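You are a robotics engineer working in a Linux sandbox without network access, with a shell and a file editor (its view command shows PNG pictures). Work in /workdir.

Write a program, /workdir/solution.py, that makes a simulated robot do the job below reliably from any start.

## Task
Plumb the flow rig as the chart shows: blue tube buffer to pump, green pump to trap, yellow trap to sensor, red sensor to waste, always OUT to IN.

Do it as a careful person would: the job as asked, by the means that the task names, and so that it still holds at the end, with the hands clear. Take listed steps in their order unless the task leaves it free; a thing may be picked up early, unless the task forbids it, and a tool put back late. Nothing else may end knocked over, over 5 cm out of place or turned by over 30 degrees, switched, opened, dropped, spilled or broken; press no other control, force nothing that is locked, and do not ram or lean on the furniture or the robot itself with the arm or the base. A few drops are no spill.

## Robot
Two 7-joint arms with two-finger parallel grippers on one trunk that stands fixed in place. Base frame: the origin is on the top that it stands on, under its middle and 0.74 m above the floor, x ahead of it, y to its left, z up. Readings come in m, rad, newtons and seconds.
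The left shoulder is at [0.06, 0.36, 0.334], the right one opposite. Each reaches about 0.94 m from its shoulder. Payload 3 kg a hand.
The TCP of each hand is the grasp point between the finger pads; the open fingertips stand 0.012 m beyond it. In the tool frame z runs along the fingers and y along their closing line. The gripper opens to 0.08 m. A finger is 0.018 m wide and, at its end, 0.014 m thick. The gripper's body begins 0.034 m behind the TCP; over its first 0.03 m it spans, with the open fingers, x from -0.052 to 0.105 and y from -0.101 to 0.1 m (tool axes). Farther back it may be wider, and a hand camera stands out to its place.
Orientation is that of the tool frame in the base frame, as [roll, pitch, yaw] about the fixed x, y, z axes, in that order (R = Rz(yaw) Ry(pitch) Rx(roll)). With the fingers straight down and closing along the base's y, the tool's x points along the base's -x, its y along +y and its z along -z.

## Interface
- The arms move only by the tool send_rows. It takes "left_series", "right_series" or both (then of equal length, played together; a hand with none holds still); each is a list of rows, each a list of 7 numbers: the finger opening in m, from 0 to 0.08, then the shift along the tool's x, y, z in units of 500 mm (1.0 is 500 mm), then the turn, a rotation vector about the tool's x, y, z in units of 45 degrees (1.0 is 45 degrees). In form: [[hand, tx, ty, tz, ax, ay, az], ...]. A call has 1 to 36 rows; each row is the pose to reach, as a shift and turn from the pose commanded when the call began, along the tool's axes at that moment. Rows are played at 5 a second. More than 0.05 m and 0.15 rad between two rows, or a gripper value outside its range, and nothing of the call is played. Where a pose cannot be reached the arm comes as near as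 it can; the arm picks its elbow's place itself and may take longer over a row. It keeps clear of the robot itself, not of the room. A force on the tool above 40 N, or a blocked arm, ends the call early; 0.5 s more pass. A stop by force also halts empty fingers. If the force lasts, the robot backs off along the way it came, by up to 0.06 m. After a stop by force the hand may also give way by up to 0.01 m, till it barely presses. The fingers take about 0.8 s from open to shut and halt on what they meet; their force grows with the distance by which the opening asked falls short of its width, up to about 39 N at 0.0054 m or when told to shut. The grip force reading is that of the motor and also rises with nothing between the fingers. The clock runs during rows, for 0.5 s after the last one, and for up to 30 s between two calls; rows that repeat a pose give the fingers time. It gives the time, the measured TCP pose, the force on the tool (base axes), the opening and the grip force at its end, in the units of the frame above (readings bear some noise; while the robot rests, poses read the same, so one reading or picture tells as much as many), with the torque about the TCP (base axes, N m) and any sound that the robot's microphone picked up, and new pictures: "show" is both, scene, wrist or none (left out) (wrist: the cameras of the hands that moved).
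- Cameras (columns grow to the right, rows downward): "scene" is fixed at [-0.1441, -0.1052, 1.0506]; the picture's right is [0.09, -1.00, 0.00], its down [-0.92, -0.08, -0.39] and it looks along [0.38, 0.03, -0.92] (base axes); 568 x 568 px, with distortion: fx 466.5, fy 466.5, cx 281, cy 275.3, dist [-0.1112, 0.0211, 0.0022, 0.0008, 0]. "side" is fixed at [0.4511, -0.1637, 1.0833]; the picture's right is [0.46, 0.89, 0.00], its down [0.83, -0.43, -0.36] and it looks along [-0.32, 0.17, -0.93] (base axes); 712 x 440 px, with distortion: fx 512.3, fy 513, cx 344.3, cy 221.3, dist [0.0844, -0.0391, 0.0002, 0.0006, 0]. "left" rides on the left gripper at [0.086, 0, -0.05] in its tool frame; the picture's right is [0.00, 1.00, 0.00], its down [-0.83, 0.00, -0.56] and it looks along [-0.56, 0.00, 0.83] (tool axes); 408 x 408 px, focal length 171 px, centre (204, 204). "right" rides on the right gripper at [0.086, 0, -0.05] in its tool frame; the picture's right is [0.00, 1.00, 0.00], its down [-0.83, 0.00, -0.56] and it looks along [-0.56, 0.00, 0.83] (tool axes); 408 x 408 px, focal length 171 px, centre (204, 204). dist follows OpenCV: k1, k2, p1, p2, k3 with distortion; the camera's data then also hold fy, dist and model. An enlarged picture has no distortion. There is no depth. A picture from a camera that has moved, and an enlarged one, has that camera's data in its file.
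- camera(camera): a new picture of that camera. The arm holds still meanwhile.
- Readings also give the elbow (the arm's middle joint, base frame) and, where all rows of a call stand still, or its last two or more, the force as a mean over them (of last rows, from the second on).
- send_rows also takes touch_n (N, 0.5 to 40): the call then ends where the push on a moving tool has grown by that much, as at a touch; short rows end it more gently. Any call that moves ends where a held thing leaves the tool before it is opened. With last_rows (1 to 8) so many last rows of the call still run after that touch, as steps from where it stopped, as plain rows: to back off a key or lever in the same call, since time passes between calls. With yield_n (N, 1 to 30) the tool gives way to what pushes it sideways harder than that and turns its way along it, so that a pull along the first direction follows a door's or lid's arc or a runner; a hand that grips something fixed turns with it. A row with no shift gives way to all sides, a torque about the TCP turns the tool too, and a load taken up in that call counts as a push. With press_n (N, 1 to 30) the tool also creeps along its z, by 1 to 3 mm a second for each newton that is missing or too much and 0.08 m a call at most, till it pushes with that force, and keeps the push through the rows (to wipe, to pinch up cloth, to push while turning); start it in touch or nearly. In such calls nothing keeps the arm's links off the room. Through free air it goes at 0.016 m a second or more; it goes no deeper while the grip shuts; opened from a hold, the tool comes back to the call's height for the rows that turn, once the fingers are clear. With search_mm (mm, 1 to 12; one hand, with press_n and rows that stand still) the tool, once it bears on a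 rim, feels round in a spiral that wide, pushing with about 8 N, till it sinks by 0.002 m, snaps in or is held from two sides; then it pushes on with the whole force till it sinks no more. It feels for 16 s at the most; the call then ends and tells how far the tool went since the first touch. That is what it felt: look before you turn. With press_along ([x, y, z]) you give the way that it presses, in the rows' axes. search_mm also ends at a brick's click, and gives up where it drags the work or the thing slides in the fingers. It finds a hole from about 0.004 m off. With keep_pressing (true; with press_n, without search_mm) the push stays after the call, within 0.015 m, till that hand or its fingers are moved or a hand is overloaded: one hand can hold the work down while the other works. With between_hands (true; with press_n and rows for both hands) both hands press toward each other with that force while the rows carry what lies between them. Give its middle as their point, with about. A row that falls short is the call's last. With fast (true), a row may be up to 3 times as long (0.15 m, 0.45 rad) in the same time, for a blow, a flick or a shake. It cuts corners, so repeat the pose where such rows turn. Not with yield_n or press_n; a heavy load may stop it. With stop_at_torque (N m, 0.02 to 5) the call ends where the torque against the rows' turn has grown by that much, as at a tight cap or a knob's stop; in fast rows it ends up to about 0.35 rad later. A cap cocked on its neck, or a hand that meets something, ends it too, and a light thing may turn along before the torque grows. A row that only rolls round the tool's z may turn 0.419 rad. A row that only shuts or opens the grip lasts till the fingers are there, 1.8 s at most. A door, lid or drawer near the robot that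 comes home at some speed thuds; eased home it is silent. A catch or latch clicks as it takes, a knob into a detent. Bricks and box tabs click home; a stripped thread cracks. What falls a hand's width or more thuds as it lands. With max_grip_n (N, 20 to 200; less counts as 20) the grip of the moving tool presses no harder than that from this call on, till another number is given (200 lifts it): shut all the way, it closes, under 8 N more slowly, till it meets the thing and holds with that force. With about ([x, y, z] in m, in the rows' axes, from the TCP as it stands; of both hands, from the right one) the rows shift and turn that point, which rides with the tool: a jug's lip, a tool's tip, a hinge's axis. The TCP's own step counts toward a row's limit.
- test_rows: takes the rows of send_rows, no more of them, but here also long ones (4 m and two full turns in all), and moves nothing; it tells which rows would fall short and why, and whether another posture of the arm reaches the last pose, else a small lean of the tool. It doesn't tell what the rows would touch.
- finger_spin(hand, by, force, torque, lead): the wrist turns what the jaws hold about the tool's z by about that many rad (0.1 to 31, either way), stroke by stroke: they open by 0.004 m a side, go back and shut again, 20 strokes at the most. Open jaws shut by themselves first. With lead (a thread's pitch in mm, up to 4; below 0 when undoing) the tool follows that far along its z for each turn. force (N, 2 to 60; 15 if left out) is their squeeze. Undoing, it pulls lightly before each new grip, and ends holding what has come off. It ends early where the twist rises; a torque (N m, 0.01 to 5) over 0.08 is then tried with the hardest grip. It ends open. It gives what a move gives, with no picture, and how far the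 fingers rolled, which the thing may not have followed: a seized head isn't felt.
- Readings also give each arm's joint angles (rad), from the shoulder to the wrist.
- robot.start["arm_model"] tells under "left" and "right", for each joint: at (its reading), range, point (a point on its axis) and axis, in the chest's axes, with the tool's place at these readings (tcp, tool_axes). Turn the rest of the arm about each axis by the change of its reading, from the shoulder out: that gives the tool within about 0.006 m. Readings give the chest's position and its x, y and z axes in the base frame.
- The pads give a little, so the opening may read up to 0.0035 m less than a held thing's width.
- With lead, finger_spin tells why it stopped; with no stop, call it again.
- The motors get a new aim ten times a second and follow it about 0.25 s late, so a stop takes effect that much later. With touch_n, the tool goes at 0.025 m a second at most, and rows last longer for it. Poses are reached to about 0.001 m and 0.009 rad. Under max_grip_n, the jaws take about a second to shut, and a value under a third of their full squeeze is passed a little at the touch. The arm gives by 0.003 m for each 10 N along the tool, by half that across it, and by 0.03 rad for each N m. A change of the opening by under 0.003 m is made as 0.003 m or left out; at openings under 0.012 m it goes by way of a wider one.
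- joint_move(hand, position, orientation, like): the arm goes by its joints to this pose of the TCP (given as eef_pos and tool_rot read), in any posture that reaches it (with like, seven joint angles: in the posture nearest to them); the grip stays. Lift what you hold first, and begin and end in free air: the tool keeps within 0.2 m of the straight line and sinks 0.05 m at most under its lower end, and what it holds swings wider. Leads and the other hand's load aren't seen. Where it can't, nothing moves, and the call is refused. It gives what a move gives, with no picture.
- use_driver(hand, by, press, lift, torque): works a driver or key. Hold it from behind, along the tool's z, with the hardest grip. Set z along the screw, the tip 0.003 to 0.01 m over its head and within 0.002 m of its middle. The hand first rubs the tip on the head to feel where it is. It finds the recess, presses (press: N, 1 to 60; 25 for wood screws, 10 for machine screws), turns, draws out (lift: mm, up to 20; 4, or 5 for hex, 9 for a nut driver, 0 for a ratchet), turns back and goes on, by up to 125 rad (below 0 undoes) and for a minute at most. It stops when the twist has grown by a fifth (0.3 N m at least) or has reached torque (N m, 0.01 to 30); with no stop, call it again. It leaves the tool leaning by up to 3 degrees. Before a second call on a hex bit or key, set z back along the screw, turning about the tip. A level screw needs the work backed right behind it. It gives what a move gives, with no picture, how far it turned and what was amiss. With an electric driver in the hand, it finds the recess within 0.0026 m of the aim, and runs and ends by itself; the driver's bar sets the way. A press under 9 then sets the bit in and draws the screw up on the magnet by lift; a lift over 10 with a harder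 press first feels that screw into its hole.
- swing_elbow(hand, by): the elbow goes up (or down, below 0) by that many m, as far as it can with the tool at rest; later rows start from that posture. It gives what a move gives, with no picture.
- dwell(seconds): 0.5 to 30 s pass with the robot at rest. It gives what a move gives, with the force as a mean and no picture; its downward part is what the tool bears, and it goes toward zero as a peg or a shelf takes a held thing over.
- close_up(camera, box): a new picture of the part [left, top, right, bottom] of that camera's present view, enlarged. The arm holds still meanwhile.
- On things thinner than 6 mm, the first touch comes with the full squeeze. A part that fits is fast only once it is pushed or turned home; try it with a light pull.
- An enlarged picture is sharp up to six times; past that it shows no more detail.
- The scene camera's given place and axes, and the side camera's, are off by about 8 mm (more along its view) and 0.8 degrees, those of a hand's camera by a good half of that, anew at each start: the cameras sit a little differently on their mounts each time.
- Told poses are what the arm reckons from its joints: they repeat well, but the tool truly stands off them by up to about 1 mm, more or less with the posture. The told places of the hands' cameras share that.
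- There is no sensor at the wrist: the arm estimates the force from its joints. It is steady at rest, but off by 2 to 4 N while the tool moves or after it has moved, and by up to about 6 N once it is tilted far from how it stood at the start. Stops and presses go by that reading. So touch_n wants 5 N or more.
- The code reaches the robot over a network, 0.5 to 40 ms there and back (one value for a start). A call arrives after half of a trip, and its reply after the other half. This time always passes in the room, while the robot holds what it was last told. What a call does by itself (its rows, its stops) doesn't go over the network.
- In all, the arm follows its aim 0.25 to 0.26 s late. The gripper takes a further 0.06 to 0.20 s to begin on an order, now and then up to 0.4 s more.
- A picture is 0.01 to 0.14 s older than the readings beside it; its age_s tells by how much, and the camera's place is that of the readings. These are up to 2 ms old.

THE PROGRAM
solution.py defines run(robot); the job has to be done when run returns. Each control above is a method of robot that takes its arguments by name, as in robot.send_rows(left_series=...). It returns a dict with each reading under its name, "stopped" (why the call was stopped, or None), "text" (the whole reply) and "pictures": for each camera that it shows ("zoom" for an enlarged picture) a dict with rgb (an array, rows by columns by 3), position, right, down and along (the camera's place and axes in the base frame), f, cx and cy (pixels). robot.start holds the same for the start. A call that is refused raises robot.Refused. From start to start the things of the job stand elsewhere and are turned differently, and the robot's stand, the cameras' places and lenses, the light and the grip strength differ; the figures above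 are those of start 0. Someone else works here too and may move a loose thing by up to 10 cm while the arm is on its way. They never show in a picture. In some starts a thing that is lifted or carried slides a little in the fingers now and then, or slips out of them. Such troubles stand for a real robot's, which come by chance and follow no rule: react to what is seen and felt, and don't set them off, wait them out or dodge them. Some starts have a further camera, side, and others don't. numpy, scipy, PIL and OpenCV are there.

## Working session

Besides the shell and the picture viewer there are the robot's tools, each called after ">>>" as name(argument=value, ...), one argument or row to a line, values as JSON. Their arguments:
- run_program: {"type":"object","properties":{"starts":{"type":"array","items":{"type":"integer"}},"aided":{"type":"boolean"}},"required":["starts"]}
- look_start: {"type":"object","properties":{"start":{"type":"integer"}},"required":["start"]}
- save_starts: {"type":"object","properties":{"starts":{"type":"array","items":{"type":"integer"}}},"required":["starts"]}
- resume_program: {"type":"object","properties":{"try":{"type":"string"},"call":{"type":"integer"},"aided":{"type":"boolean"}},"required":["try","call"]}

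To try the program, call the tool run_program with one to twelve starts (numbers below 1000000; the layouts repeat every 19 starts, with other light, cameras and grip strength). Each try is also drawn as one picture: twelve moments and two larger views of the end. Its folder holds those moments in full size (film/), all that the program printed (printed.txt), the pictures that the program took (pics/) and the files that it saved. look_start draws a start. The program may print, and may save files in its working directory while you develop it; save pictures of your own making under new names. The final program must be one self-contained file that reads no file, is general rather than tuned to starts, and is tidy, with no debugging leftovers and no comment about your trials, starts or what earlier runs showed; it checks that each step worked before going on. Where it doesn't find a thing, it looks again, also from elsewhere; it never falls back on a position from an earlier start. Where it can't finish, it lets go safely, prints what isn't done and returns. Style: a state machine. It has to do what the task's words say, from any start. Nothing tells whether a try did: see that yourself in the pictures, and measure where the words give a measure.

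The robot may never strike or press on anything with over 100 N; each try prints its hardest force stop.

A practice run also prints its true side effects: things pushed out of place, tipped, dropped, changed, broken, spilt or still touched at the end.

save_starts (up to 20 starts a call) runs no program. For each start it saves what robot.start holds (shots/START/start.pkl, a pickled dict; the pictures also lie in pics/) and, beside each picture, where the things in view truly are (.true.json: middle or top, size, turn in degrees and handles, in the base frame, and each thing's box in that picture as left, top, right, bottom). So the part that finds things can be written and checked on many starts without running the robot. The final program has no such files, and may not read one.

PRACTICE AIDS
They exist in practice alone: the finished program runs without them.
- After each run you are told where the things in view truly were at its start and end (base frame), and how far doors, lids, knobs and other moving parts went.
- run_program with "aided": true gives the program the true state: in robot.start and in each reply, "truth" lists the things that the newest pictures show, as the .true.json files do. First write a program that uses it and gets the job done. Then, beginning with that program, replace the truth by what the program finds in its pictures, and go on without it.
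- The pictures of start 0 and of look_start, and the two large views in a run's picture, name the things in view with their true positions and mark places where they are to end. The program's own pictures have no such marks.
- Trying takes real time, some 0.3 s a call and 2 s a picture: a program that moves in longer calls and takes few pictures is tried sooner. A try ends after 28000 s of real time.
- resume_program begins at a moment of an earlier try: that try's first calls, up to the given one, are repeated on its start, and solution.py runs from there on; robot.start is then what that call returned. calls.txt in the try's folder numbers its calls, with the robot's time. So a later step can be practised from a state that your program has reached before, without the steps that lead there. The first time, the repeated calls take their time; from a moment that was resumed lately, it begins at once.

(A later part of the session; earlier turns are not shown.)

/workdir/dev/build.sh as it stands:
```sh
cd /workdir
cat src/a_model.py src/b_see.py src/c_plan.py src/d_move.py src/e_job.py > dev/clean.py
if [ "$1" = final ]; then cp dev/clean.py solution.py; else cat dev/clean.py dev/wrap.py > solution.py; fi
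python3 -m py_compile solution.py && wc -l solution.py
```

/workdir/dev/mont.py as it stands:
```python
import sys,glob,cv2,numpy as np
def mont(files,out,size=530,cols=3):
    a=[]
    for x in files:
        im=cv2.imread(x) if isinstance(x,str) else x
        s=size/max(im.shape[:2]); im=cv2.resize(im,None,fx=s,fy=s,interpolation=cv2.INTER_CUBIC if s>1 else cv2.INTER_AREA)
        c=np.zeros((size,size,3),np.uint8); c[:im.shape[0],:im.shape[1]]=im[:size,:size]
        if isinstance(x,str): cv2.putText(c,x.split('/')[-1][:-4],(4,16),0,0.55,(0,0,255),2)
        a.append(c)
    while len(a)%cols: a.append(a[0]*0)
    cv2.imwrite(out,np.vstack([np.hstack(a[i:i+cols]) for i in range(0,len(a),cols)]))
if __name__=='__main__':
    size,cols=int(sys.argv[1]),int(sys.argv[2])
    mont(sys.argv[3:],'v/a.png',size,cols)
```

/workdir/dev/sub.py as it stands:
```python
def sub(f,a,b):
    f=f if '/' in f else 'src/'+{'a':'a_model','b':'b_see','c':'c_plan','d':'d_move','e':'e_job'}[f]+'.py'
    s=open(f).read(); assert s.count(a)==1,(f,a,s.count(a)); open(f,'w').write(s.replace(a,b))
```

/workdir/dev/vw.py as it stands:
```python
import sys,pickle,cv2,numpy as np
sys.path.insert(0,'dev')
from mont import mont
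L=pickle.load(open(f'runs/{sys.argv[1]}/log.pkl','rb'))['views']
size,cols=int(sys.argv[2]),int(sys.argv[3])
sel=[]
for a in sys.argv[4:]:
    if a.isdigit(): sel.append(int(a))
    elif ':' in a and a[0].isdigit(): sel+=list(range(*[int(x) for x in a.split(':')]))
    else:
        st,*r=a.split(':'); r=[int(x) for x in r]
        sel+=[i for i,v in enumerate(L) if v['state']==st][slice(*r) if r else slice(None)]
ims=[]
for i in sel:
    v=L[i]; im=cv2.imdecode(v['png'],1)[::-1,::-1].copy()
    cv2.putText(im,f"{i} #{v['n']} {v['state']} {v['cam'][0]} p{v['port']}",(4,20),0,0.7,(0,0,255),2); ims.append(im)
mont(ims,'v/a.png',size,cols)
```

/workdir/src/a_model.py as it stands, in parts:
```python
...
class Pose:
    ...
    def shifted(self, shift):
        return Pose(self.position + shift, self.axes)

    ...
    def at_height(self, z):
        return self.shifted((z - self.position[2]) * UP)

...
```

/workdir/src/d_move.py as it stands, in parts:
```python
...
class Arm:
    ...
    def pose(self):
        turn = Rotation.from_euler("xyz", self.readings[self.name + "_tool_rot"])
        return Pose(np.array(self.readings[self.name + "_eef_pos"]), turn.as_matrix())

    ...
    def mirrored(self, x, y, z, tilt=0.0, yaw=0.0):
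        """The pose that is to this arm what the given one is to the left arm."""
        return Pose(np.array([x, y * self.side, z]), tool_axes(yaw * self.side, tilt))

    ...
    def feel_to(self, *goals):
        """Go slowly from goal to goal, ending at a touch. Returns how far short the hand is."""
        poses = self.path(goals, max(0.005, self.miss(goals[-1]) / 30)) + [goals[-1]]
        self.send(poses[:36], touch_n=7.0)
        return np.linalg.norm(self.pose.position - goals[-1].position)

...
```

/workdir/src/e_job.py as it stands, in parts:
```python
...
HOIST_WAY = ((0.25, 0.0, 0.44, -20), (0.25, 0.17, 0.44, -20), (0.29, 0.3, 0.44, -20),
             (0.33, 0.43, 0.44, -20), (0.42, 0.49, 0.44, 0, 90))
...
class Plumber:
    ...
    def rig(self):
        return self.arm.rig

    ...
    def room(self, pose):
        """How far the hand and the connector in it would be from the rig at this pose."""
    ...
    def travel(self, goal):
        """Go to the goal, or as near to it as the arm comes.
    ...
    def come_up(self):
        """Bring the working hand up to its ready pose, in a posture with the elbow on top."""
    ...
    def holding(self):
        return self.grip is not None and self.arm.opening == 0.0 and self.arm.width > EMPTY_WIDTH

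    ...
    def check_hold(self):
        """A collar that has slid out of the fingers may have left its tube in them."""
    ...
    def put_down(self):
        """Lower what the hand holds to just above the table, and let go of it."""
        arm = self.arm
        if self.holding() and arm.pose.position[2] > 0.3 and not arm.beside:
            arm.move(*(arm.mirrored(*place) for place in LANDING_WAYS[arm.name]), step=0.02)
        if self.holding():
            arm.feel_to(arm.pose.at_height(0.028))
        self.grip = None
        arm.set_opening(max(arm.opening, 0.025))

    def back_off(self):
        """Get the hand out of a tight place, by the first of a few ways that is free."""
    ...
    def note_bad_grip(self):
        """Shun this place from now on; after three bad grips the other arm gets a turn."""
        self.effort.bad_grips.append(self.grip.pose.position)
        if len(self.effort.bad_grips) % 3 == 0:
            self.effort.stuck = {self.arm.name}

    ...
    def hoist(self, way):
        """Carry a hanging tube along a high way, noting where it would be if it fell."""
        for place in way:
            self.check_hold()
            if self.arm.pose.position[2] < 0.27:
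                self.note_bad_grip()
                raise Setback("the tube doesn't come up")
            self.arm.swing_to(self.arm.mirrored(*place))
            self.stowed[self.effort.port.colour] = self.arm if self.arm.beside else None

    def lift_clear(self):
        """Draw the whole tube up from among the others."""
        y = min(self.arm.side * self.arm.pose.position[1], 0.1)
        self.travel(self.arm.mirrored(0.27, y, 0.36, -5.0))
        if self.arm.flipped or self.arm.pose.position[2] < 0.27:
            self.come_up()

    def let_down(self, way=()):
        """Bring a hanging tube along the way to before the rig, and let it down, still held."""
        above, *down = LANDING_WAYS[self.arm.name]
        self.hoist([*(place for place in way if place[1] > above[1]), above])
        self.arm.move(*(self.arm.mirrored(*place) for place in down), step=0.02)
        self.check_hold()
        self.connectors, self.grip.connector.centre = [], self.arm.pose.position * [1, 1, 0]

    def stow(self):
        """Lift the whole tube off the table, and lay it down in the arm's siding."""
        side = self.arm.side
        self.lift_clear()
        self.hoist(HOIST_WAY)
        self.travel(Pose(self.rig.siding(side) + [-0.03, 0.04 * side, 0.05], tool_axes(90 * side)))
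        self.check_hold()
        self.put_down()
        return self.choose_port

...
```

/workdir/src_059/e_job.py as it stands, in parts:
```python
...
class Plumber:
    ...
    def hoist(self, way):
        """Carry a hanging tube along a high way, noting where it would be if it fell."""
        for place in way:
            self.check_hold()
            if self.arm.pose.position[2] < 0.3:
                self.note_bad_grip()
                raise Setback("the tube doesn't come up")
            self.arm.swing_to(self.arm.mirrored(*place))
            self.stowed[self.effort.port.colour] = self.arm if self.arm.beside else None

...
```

```bash
cd /workdir && grep -n "SETBACK" -B7 -A12 runs/062_start2137/dev.txt | cut -c1-230; grep -H "passed its limit\|blocked" runs/062*/dev.txt | grep -v SETBACK | cut -c1-330; python3 dev/sum.py 062_start2144 300 | cut -c1-300
```

```text
98-    #88 106.6 send l ['touch_n'] p [0.1663 0.0451 0.0152] [-37.9  13.1   0.1] F [1.5, 1.1, 1.0] w 0.0208 q [-0.   0.6  1.   2.7 -2.   0.6  2.1] ey 0.2991 
99-    #89 107.7 send l  p [0.1663 0.0451 0.0152] [-37.8  12.7  -0.2] F [0.2, 0.1, -0.1] w 0.0116 q [-0.   0.6  1.   2.7 -2.   0.6  2.1] ey 0.3001 
100-    #90 109.0 send l  p [0.1623 0.0484 0.0403] [-37.8  12.8  -0.2] F [-0.4, 0.7, 0.6] w 0.0116 q [-0.1  0.5  1.1  2.8 -1.9  0.5  2. ] ey 0.3071 
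101-STOW red tube in WASTE IN left
102-      test no: row 1 (row 1: the arm would meet the robot's body; short by 0.004 m and 0.0 rad; another posture of th
103-    #93 114.5 send l  p [0.2684 0.0494 0.3607] [ 0.1 -4.9 -0. ] F [1.0, -0.1, -0.3] w 0.0116 q [-1.1  0.9  2.3  2.5 -0.6  1.4  1.5] ey 0.522 
104-    #95 116.4 send l  p [ 0.2503 -0.0207  0.2896] [ 0.1 -0.  -0. ] F [0.1, 0.7, -1.0] w 0.0116 q [-0.9  0.6  2.1  2.5 -0.6  1.1  1.6] ey 0.439 
105:  SETBACK it found no way there; nothing moved
106-RECOVER red tube in WASTE IN left
107-    #96 126.4 send l ['touch_n'] p [ 0.2507 -0.0212  0.0633] [ 0.1  0.1 -0. ] F [0.7, 0.1, -1.8] w 0.0116 q [ 0.1  0.4  0.9  2.6 -0.9  0.4  1.8] ey 0.2831 stops so far: 1, the hardest at 40 N | stopped in row 28 (left hand): t
108-    #97 127.5 send l  p [ 0.2508 -0.0212  0.0634] [ 0.1  0.1 -0. ] F [0.2, 0.2, -1.1] w 0.0246 q [ 0.1  0.4  0.9  2.6 -0.9  0.4  1.7] ey 0.283 stops so far: 1, the hardest at 40 N
109-    #98 129.0 send l  p [ 0.2504 -0.0209  0.0933] [ 0.1  0.1 -0. ] F [-0.9, 0.1, -0.7] w 0.0246 q [-0.1  0.4  1.   2.6 -0.7  0.5  1.6] ey 0.2979 stops so far: 1, the hardest at 40 N
110-SEEK red tube in WASTE IN left
111-    #100 131.2 send l  p [ 0.2506 -0.0201  0.2906] [ 0.1 -0.2 -0.1] F [0.6, 0.2, -1.1] w 0.0798 q [-1.   0.6  2.1  2.5 -0.6  1.1  1.5] ey 0.4369 stops so far: 1, the hardest at 40 N
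112-    #101 135.5 join l  p [ 0.2499 -0.0206  0.2901] [0.2 0.1 0. ] F [1.1, 0.0, 0.6] w 0.0798 q [ 1.1 -0.3 -0.   2.5 -0.   0.9  1.1] ey 0.3781 stops so far: 1, the hardest at 40 N
113-    #103 137.1 send l  p [ 0.2593 -0.0001  0.2405] [ -0.2 -20.1  -0.2] F [0.0, 0.6, -1.8] w 0.0798 q [ 1.1 -0.2 -0.2  2.5  0.3  1.   0.8] ey 0.3411 stops so far: 1, the hardest at 40 N
114-    #104 view 20
115-  target [ 0.2614 -0.0199  0.0065]
116-SURVEY red tube in WASTE IN left
117-    #106 138.7 send l  p [ 0.2592 -0.0186  0.1795] [ -0.1 -19.8   0.1] F [0.7, 0.4, -1.7] w 0.0798 q [ 1.1 -0.  -0.1  2.5  0.4  0.9  0.7] ey 0.2909 stops so far: 1, the hardest at 40 N
runs/062_start2137/dev.txt:    #96 126.4 send l ['touch_n'] p [ 0.2507 -0.0212  0.0633] [ 0.1  0.1 -0. ] F [0.7, 0.1, -1.8] w 0.0116 q [ 0.1  0.4  0.9  2.6 -0.9  0.4  1.8] ey 0.2831 stops so far: 1, the hardest at 40 N | stopped in row 28 (left hand): the force on the tool passed its limit at 40 N (the readings are from after th
runs/062_start2144/dev.txt:    #547 787.0 send l  p [ 0.1768 -0.0874  0.0196] [-27.8  -0.1  -0.3] F [-0.4, -1.4, 7.1] w 0.0029 q [ 1.3  0.4  0.   2.5 -0.   0.2  0.8] ey 0.157 stops so far: 1, the hardest at 40 N | stopped in row 2 (left hand): the force on the tool passed its limit at 40 N (the readings are from after the stop);
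 w11.9 w11.9 aim48 P <snap@313>
#327 y:TRAPO r v50 c(403,-510,9 h-83 p-15 q93) c(363,-507,6 h-132 p0 q92) G(y-112 t13 s5 $2.6) w11.9 FETCH L(210,-75,27 y-0 t13)->205,-75
#363 y:TRAPO r v55 c(202,-83,9 h16 p-15 q71) G(y6 t7 s-1 $3.4) touch w35.3
#385 y:TRAPO r v60 c(201,-73,9 h8 p-13 q74) c(202,-85,9 h16 p-13 q71) G(y8 t-15 s-80 $5.8) w3.4 L(153,-46,17 y30 t-14)->204,-35
#416 y:TRAPO r v65 c(220,-12,9 h30 p-14 q82) c(228,-30,9 h20 p-15 q81) G(y27 t-0 s-68 $6.0) w3.4 L(173,75,17 y15 t-0)->229,82
#444 y:TRAPO r v70 c(224,48,10 h-48 p-7 q71) c(212,42,7 h-63 p3 q66) G(y38 t-28 s-122 $9.3) w3.2 LIFT_OUT L(83,-60,28 y-0 t-38)->202,-61
#481 y:TRAPO l v75 c(174,-92,12 h-70 p12 q73) G(y-40 t7 s-16 $3.5) w12.8 L(176,-88,28 y-23 t2) !the tube is caught [RECOVER]
#512 y:TRAPO l v80 c(206,-85,8 h8 p-6 q77) c(190,-93,14 h-22 p21 q74) G(y-12 t30 s-11 $3.0 plug) moved[-7.6, -0.7]q0.68
#532 y:TRAPO l v85 c(206,-85,8 h7 p-6 q78) c(192,-95,10 h-28 p8 q75) G(y-28 t-0 s-16 $4.0) w2.9
#557 y:TRAPO r v90 c(208,-94,8 h-16 p-7 q91) c(189,-115,9 h-62 p10 q89) G(y10 t-0 s-64 $6.2) !the hand doesn't get over the co [RECOVER]
#581 y:TRAPO r v94 c(208,-94,8 h-16 p-7 q90) c(189,-115,9 h-62 p11 q89) G(y7 t-15 s-87 $6.8) w5.0 L(127,-73,16 y45 t-15)->176,-57
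#615 y:TRAPO r v99 c(202,-34,8 h15 p-9 q87) c(197,-60,9 h-28 p12 q86) G(y18 t-0 s-42 $6.3) touch w4.1 LIFT_OUT L(164,-76,17 y0 t-0)->205,-75
#652 y:TRAPO l v104 c(205,-72,6 h1 p0 q93) c(192,-129,8 h-54 p9 q90) G(y-54 t22 s-7 $0.6 plug) w11.7 aim108 P <snap@676> !the hand doesn't come up [RECOVER]
#693 y:SENSI l v110 c(185,-10,28 h-112 p-9 q92) G(y-112 t-28 s5 $3.8) w11.9 L(208,-90,18 y0 t-9)->205,-90
#717 y:SENSI l v114 c(190,-81,10 h-44 p-24 q89) G(y-24 t-0 s-7 $0.5 plug) w12.1 aim118 P <snap@742>
#756 r:WASTI l v120 c(382,524,8 h85 p-8 q94) c(413,511,10 h102 p-21 q93) G(y102 t-0 s-11 $0.2 plug) w12.1 FETCH aim124 P <snap@787>
#794 r:SENSO l v126 c(254,-120,6 h17 p0 q93) G(y-3 t30 s-16 $3.2) w11.5 L(191,-135,24 y0 t20)->205,-135
#825 r:SENSO l v131 c(218,-121,6 h29 p0 q93) G(y9 t13 s-7 $0.5 plug) w11.9 aim135 P <snap@849> [INSPECT] [FINISH]
```

```bash
cd /workdir && python3 dev/sum.py 062_start2177 300 | cut -c1-260; python3 dev/sum.py 062_start2158 380 | cut -c1-260
```

```text
 P <snap@302>
#316 y:TRAPO r v61 c(464,-489,9 h-118 p-13 q91) G(y-108 t7 s-11 $0.4 plug) w11.9 FETCH aim65 P <snap@345>
#355 y:SENSI r v67 c(269,-44,6 h-46 p0 q84) G(y-20 t-15 s-186 $14.0 side-8,3) w3.6 L(170,154,29 y60 t-5)->223,10
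#383 y:SENSI r v72 c(194,-19,8 h-85 p-7 q92) G(y55 t26 s-11 $8.8) w12.1 L(215,-54,16 y30 t19)->205,-60
#437 y:SENSI r v77 c(208,-68,6 h-107 p0 q93) G(y33 t13 s-7 $8.0) w11.9 L(137,6,16 y119 t13)->140,-0
#468 y:SENSI r v82 c(156,-34,8 h-88 p-6 q91) G(y-68 t-0 s-7 $1.1 plug) w11.6 aim86 P aim87 P <snap@500>
#514 r:WASTI l v89 c(22,-76,10 h-174 p-9 q92) c(32,44,7 h153 p-3 q86) G(y-14 t-28 s-76 $6.9) w2.6 L(157,-150,16 y75 t-38)->134,-195
#545 r:WASTI l v94 c(149,-188,8 h-88 p-10 q93) c(66,-123,6 h-169 p0 q92) G(y-88 t13 s-7 $0.9 plug) w11.9 aim98 P <snap@570>
#577 r:SENSO l v100 c(200,-209,10 h-103 p-21 q89) G(y32 t-0 s-21 $10.9 side-7,-4) w5.3 L(165,-156,16 y-105 t-0)->171,-135
#629 r:SENSO l v105 c(169,-138,6 h114 p0 q91)
#645 r:SENSO r v109 c(168,-138,6 h114 p0 q85) G(y94 t-15 s5 $6.6 side-12,-1) w12.1 L(145,-76,17 y-0 t-15)->140,-75
#677 r:SENSO l v114 c(137,-83,6 h57 p0 q91) G(y57 t-15 s-7 $3.4) w11.7 L(200,-151,20 y0 t-15)->206,-150
#705 r:SENSO l v119 c(178,-126,12 h71 p15 q88) G(y31 t-0 s-16 $5.5) touch w11.7 L(193,-136,18 y0 t-16)->206,-135
#733 r:SENSO l v124 c(194,-125,19 h43 p2 q70) G(y33 t7 s-11 $3.1 plug side-13,6) w11.7 aim128 L(198,-166,20 y0 t-15)->206,-165
#765 r:SENSO l v130 c(196,-140,10 h7 p7 q81) G(y7 t18 s-11 $6.2 plug) w11.7 aim134 P <snap@789> [INSPECT] [RESEAT] [INSPECT] [FINISH]

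#389 r:WASTI l v73
#401 r:WASTI l v77
#413 r:WASTI l v81
#429 r:WASTI l v85
#438 r:WASTI l v88
#447 r:WASTI l v91
#460 r:WASTI r v94 c(340,-417,6 h147 p0 q85) c(349,-441,6 h124 p0 q81) G(y80 t13 s-181 $10.2) w2.9 FETCH L(156,-16,34 y-30 t3)->238,-60
#497 r:WASTI l v99 c(237,-92,6 h-6 p0 q93) c(238,-154,7 h-56 p-3 q91) G(y-10 t-0 s-78 $5.7) w2.7 L(178,-180,18 y-30 t-0)->231,-192
#525 r:WASTI l v104 c(246,-255,8 h-70 p-8 q91) c(248,-213,6 h-23 p0 q82) G(y-24 t-0 s-54 $5.8) w2.7 L(165,-165,14 y-0 t0)->220,-165
#553 r:WASTI l v109 c(238,-196,8 h-42 p-7 q89) c(220,-162,6 h3 p0 q85) G(y3 t26 s-7 $6.0 plug) w11.8 aim113 P <snap@577>
#584 r:SENSO l v115 c(260,-248,14 h155 p28 q71)
#600 r:SENSO r v119 c(268,-251,12 h-9 p-2 q79) G(y22 t-15 s-91 $14.5) !the hand doesn't get over the co [RECOVER]
#628 r:SENSO r v123 c(268,-251,12 h-9 p-2 q78) G(y24 t-15 s-84 $8.4) w2.5 L(212,-214,35 y24 t-15) !the tube is caught [RECOVER] [UNPLUG] <pop@665> LIFT_OUT L(213,-166,16 y0 t24)->220,-165
#677 r:WASTI l v127 c(225,-157,8 h-3 p-6 q94) c(53,-73,6 h135 p0 q92) G(y-3 t18 s-7 $0.1 plug) w12.0 aim131 P <snap@702>
#709 r:SENSO l v133 c(80,-98,6 h121 p0 q90) G(y-59 t-15 s-7 $5.6) w12.0 L(168,-126,16 y-105 t-15)->170,-120
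#733 r:SENSO l v137 c(167,-119,6 h90 p0 q93) G(y50 t-15 s-7 $4.2) w12.0 L(198,-135,16 y0 t-16)->205,-135
#758 r:SENSO l v141 c(216,-123,6 h54 p0 q92) G(y14 t22 s-7 $1.7 plug) w11.8 aim145 P <snap@783> [INSPECT] [FINISH]
```

```bash
cd /workdir && python3 dev/vw.py 062_start2177 440 3 10 11 15 19 61 67 && cp v/a.png v/b.png && python3 dev/vw.py 062_start2144 330 4 50 55 60 65 70 75 80 90 94 99 104 110; grep -n "#54[3-9]\|#550" runs/062_start2144/dev.txt | cut -c1-200; sed -n '/^STOW/,/^CHOOSE/p' runs/062_start2177/dev.txt | cut -c1-170 | head -14
```

```text
633:    #544 783.0 send l  p [ 0.1777 -0.0881  0.0551] [-27.7   0.3  -0.3] F [2.2, -0.8, 1.4] w 0.0211 q [ 1.3  0.3  0.   2.5 -0.   0.3  0.8] ey 0.1841 
634:    #545 view 88
637:    #546 785.4 send l ['touch_n'] p [ 0.178  -0.0874  0.0148] [-27.7  -0.2  -0.1] F [2.7, -1.1, 1.8] w 0.0211 q [ 1.3  0.5  0.   2.5 -0.   0.2  0.8] ey 0.1541 
638:    #547 787.0 send l  p [ 0.1768 -0.0874  0.0196] [-27.8  -0.1  -0.3] F [-0.4, -1.4, 7.1] w 0.0029 q [ 1.3  0.4  0.   2.5 -0.   0.2  0.8] ey 0.157 stops so far: 1, the hardest at 40 N | stopped i
639:    #548 789.2 send l  p [ 0.1768 -0.0873  0.0205] [-27.7  -0.1  -0.3] F [1.8, -0.8, 2.4] w 0.0178 q [ 1.3  0.4  0.   2.5 -0.   0.2  0.8] ey 0.158 stops so far: 1, the hardest at 40 N
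640:    #549 790.9 send l  p [ 0.176  -0.0865  0.0431] [-27.7  -0.1  -0.3] F [1.7, -1.7, 0.6] w 0.0178 q [ 1.3  0.4  0.   2.5 -0.   0.3  0.8] ey 0.175 stops so far: 1, the hardest at 40 N
STOW yellow tube in TRAP OUT right
    #58 63.5 send r  p [0.2709 0.185  0.3599] [-0.2 -5.  -0.1] F [-1.4, 1.0, -0.5] w 0.0121 q [0.9 0.1 0.3 1.9 0.1 1.2 1.2] ey -0.2551 
    #59 65.3 join r  p [ 0.2504 -0.0003  0.4403] [  0.1 -20.1   0.1] F [0.4, 2.0, -0.6] w 0.0121 q [ 1.5 -0.4 -0.4  2.2  0.1  1.5  1. ] ey -0.4192 
    #60 66.8 join r  p [ 0.25   -0.1703  0.4399] [ -0.1 -20.1  -0. ] F [-0.1, 1.7, -0.4] w 0.0121 q [ 1.2 -0.8 -0.4  2.4 -0.   1.7  1. ] ey -0.5452 
    #61 69.0 join r  p [ 0.2897 -0.3005  0.4399] [ -0.3 -19.7  -0.2] F [-0.6, 2.2, -0.7] w 0.0121 q [ 0.3 -0.8 -0.1  2.4  0.   1.8  0.3] ey -0.422 
    #62 70.9 join r  p [ 0.3306 -0.4307  0.4403] [  0.  -19.7  -0. ] F [-0.6, 2.0, -0.2] w 0.0121 q [-0.4 -0.7  0.2  2.4 -0.   1.8 -0.3] ey -0.294 
    #63 73.6 join r  p [ 0.4204 -0.4898  0.4398] [-89.8  -0.1   0.1] F [-0.1, -0.1, -0.3] w 0.0121 q [-0.4 -0.6  0.   2.3  0.   1.4  1.2] ey -0.32 
    #65 78.0 send r  p [ 0.4088 -0.5008  0.0502] [-90.2  -0.2  -0. ] F [-1.2, 0.6, 0.0] w 0.0121 q [-0.4  0.2  0.   2.8  0.   0.2  1.2] ey -0.417 
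    #66 79.7 send r ['touch_n'] p [ 0.4088 -0.501   0.0275] [-90.2  -0.2  -0. ] F [-0.5, 0.3, -0.3] w 0.0121 q [-0.4  0.3  0.   2.8  0.   0.1  1.2] ey -0.426 
    #67 81.2 send r  p [ 0.4089 -0.5009  0.0275] [-90.2   0.2  -0.3] F [-1.1, 0.7, -0.8] w 0.025 q [-0.4  0.3 -0.   2.7 -0.   0.1  1.2] ey -0.4241 
CHOOSE_PORT yellow tube in TRAP OUT right
```

View /workdir/v/b.png

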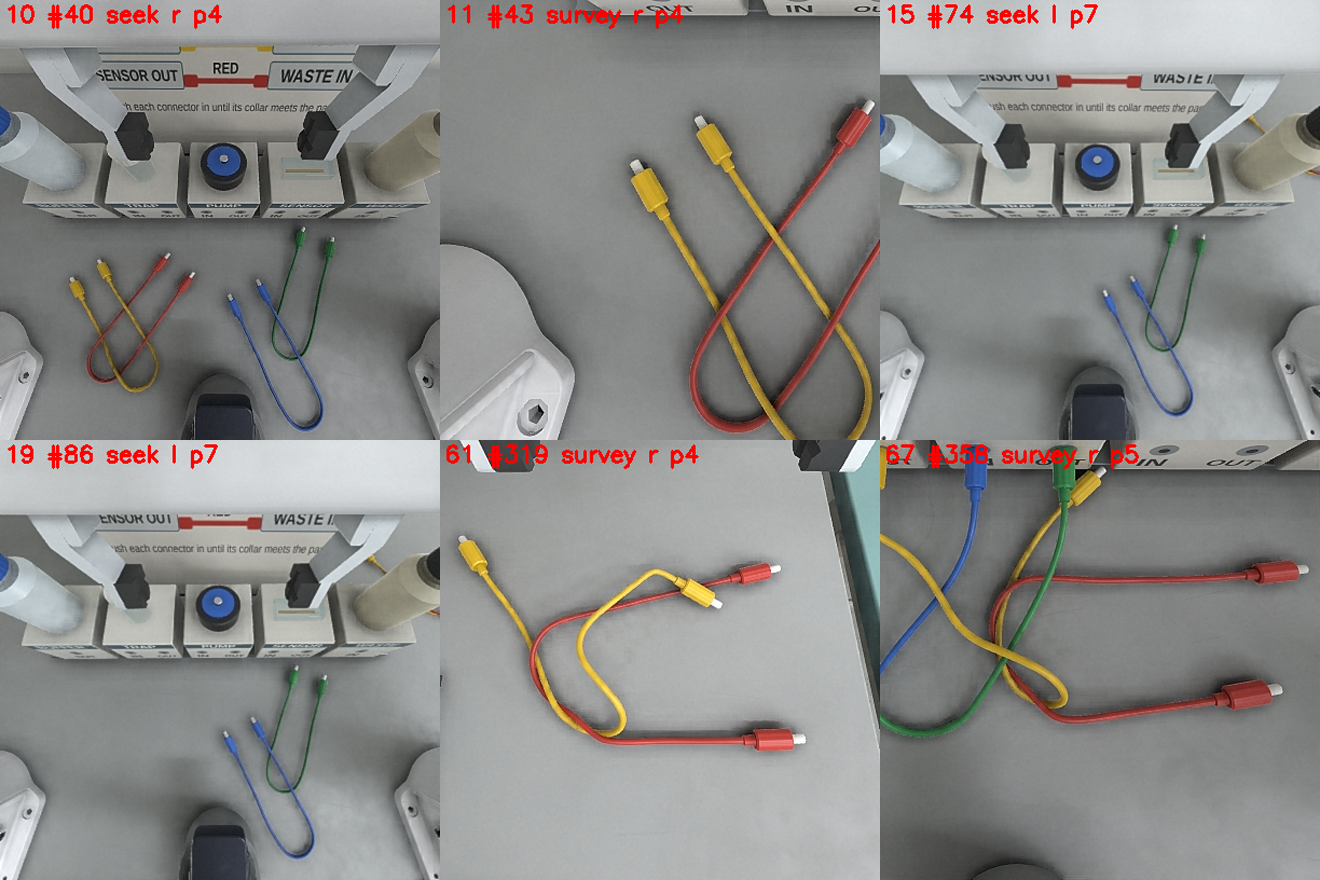

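View /workdir/v/a.png

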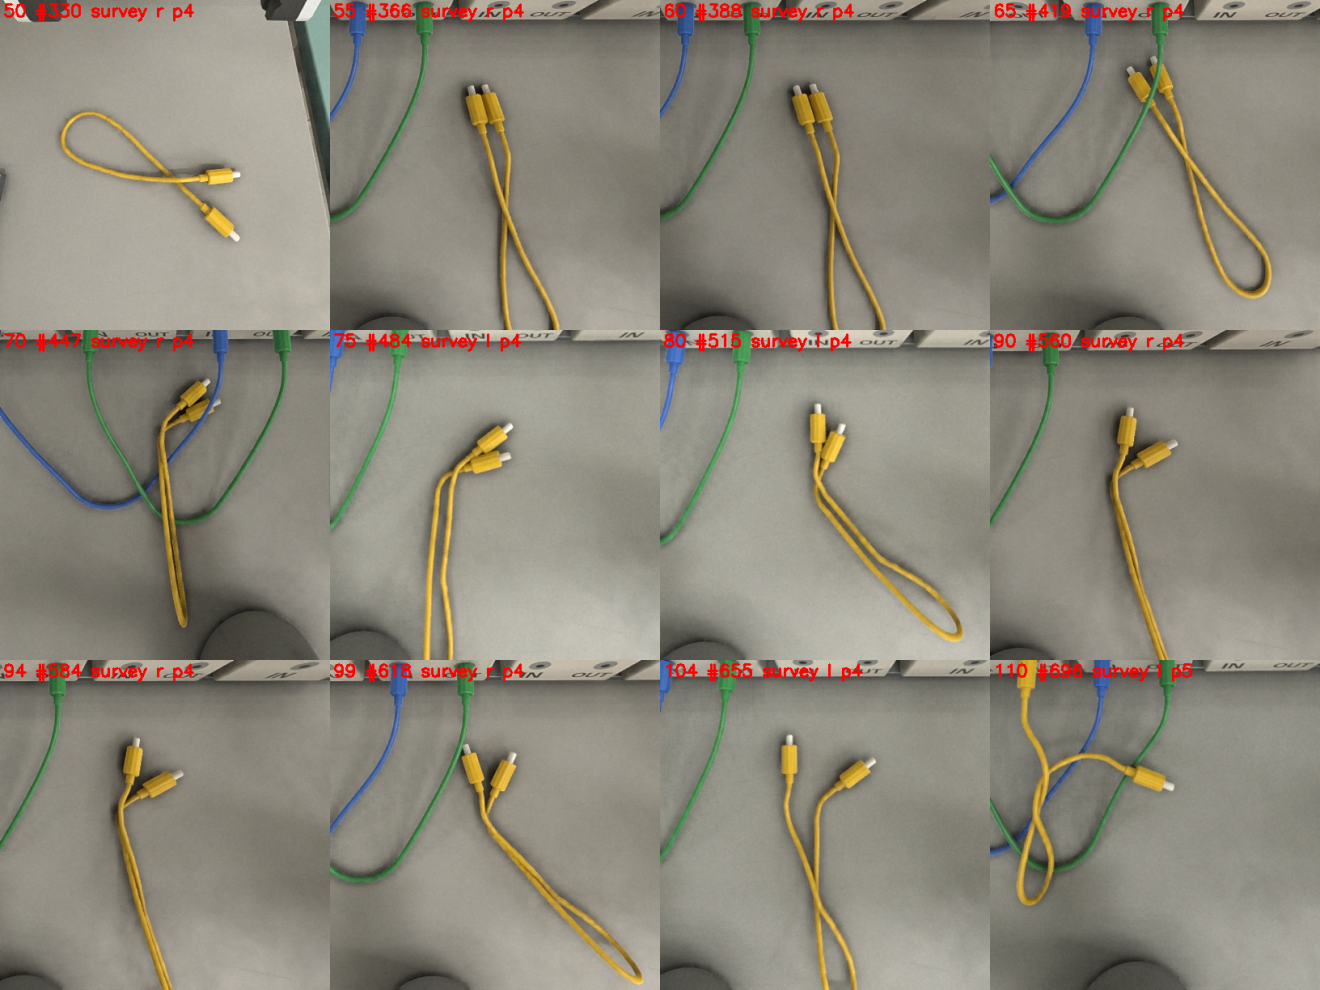

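```bash
cd /workdir && python3 - <<'E'
exec(open('dev/sub.py').read())
sub('e', '''            if self.arm.pose.position[2] < 0.27:
                self.note_bad_grip()''', '''            if self.arm.pose.position[2] < 0.3:
                self.note_bad_grip()''')
sub('e', '''        """Draw the whole tube up from among the others."""
        y = min(self.arm.side * self.arm.pose.position[1], 0.1)
        self.travel(self.arm.mirrored(0.27, y, 0.36, -5.0))
        if self.arm.flipped or self.arm.pose.position[2] < 0.27:
            self.come_up()
''', '''        """Draw the whole tube up from among the others. Tells whether the arm can hoist it on."""
        arm = self.arm
        self.travel(arm.mirrored(0.27, min(arm.side * arm.pose.position[1], 0.1), 0.36, -5.0))
        self.check_hold()
        return arm.pose.position[2] > 0.3 and not arm.flipped
''')
sub('e', '''        self.lift_clear()
        self.hoist(HOIST_WAY)
''', '''        if not self.lift_clear():
            return self.lay_out
        self.hoist(HOIST_WAY)
''')
sub('e', '''        self.lift_clear()
        self.let_down()
''', '''        if self.lift_clear():
            self.let_down()
''')
sub('e', '''        if self.holding():
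            arm.feel_to(arm.pose.at_height(0.028))
''', '''        if self.holding():
            lows = [arm.pose.at_height(0.028).shifted(-back * self.rig.inward)
                    for back in np.arange(0.0, 0.1, 0.005)]
            low = max(lows, key=lambda low: min(self.room(low), 0.003))
            arm.feel_to(low.at_height(arm.pose.position[2]), low)
''')
E
sed -n '/def feel_to/,/return/p' src/d_move.py
```

```text
    def feel_to(self, *goals):
        """Go slowly from goal to goal, ending at a touch. Returns how far short the hand is."""
        poses = self.path(goals, max(0.005, self.miss(goals[-1]) / 30)) + [goals[-1]]
        self.send(poses[:36], touch_n=7.0)
        return np.linalg.norm(self.pose.position - goals[-1].position)
```

```bash
cd /workdir && sh dev/build.sh; awk 'length>100' dev/clean.py
```

```text
2028 solution.py
```

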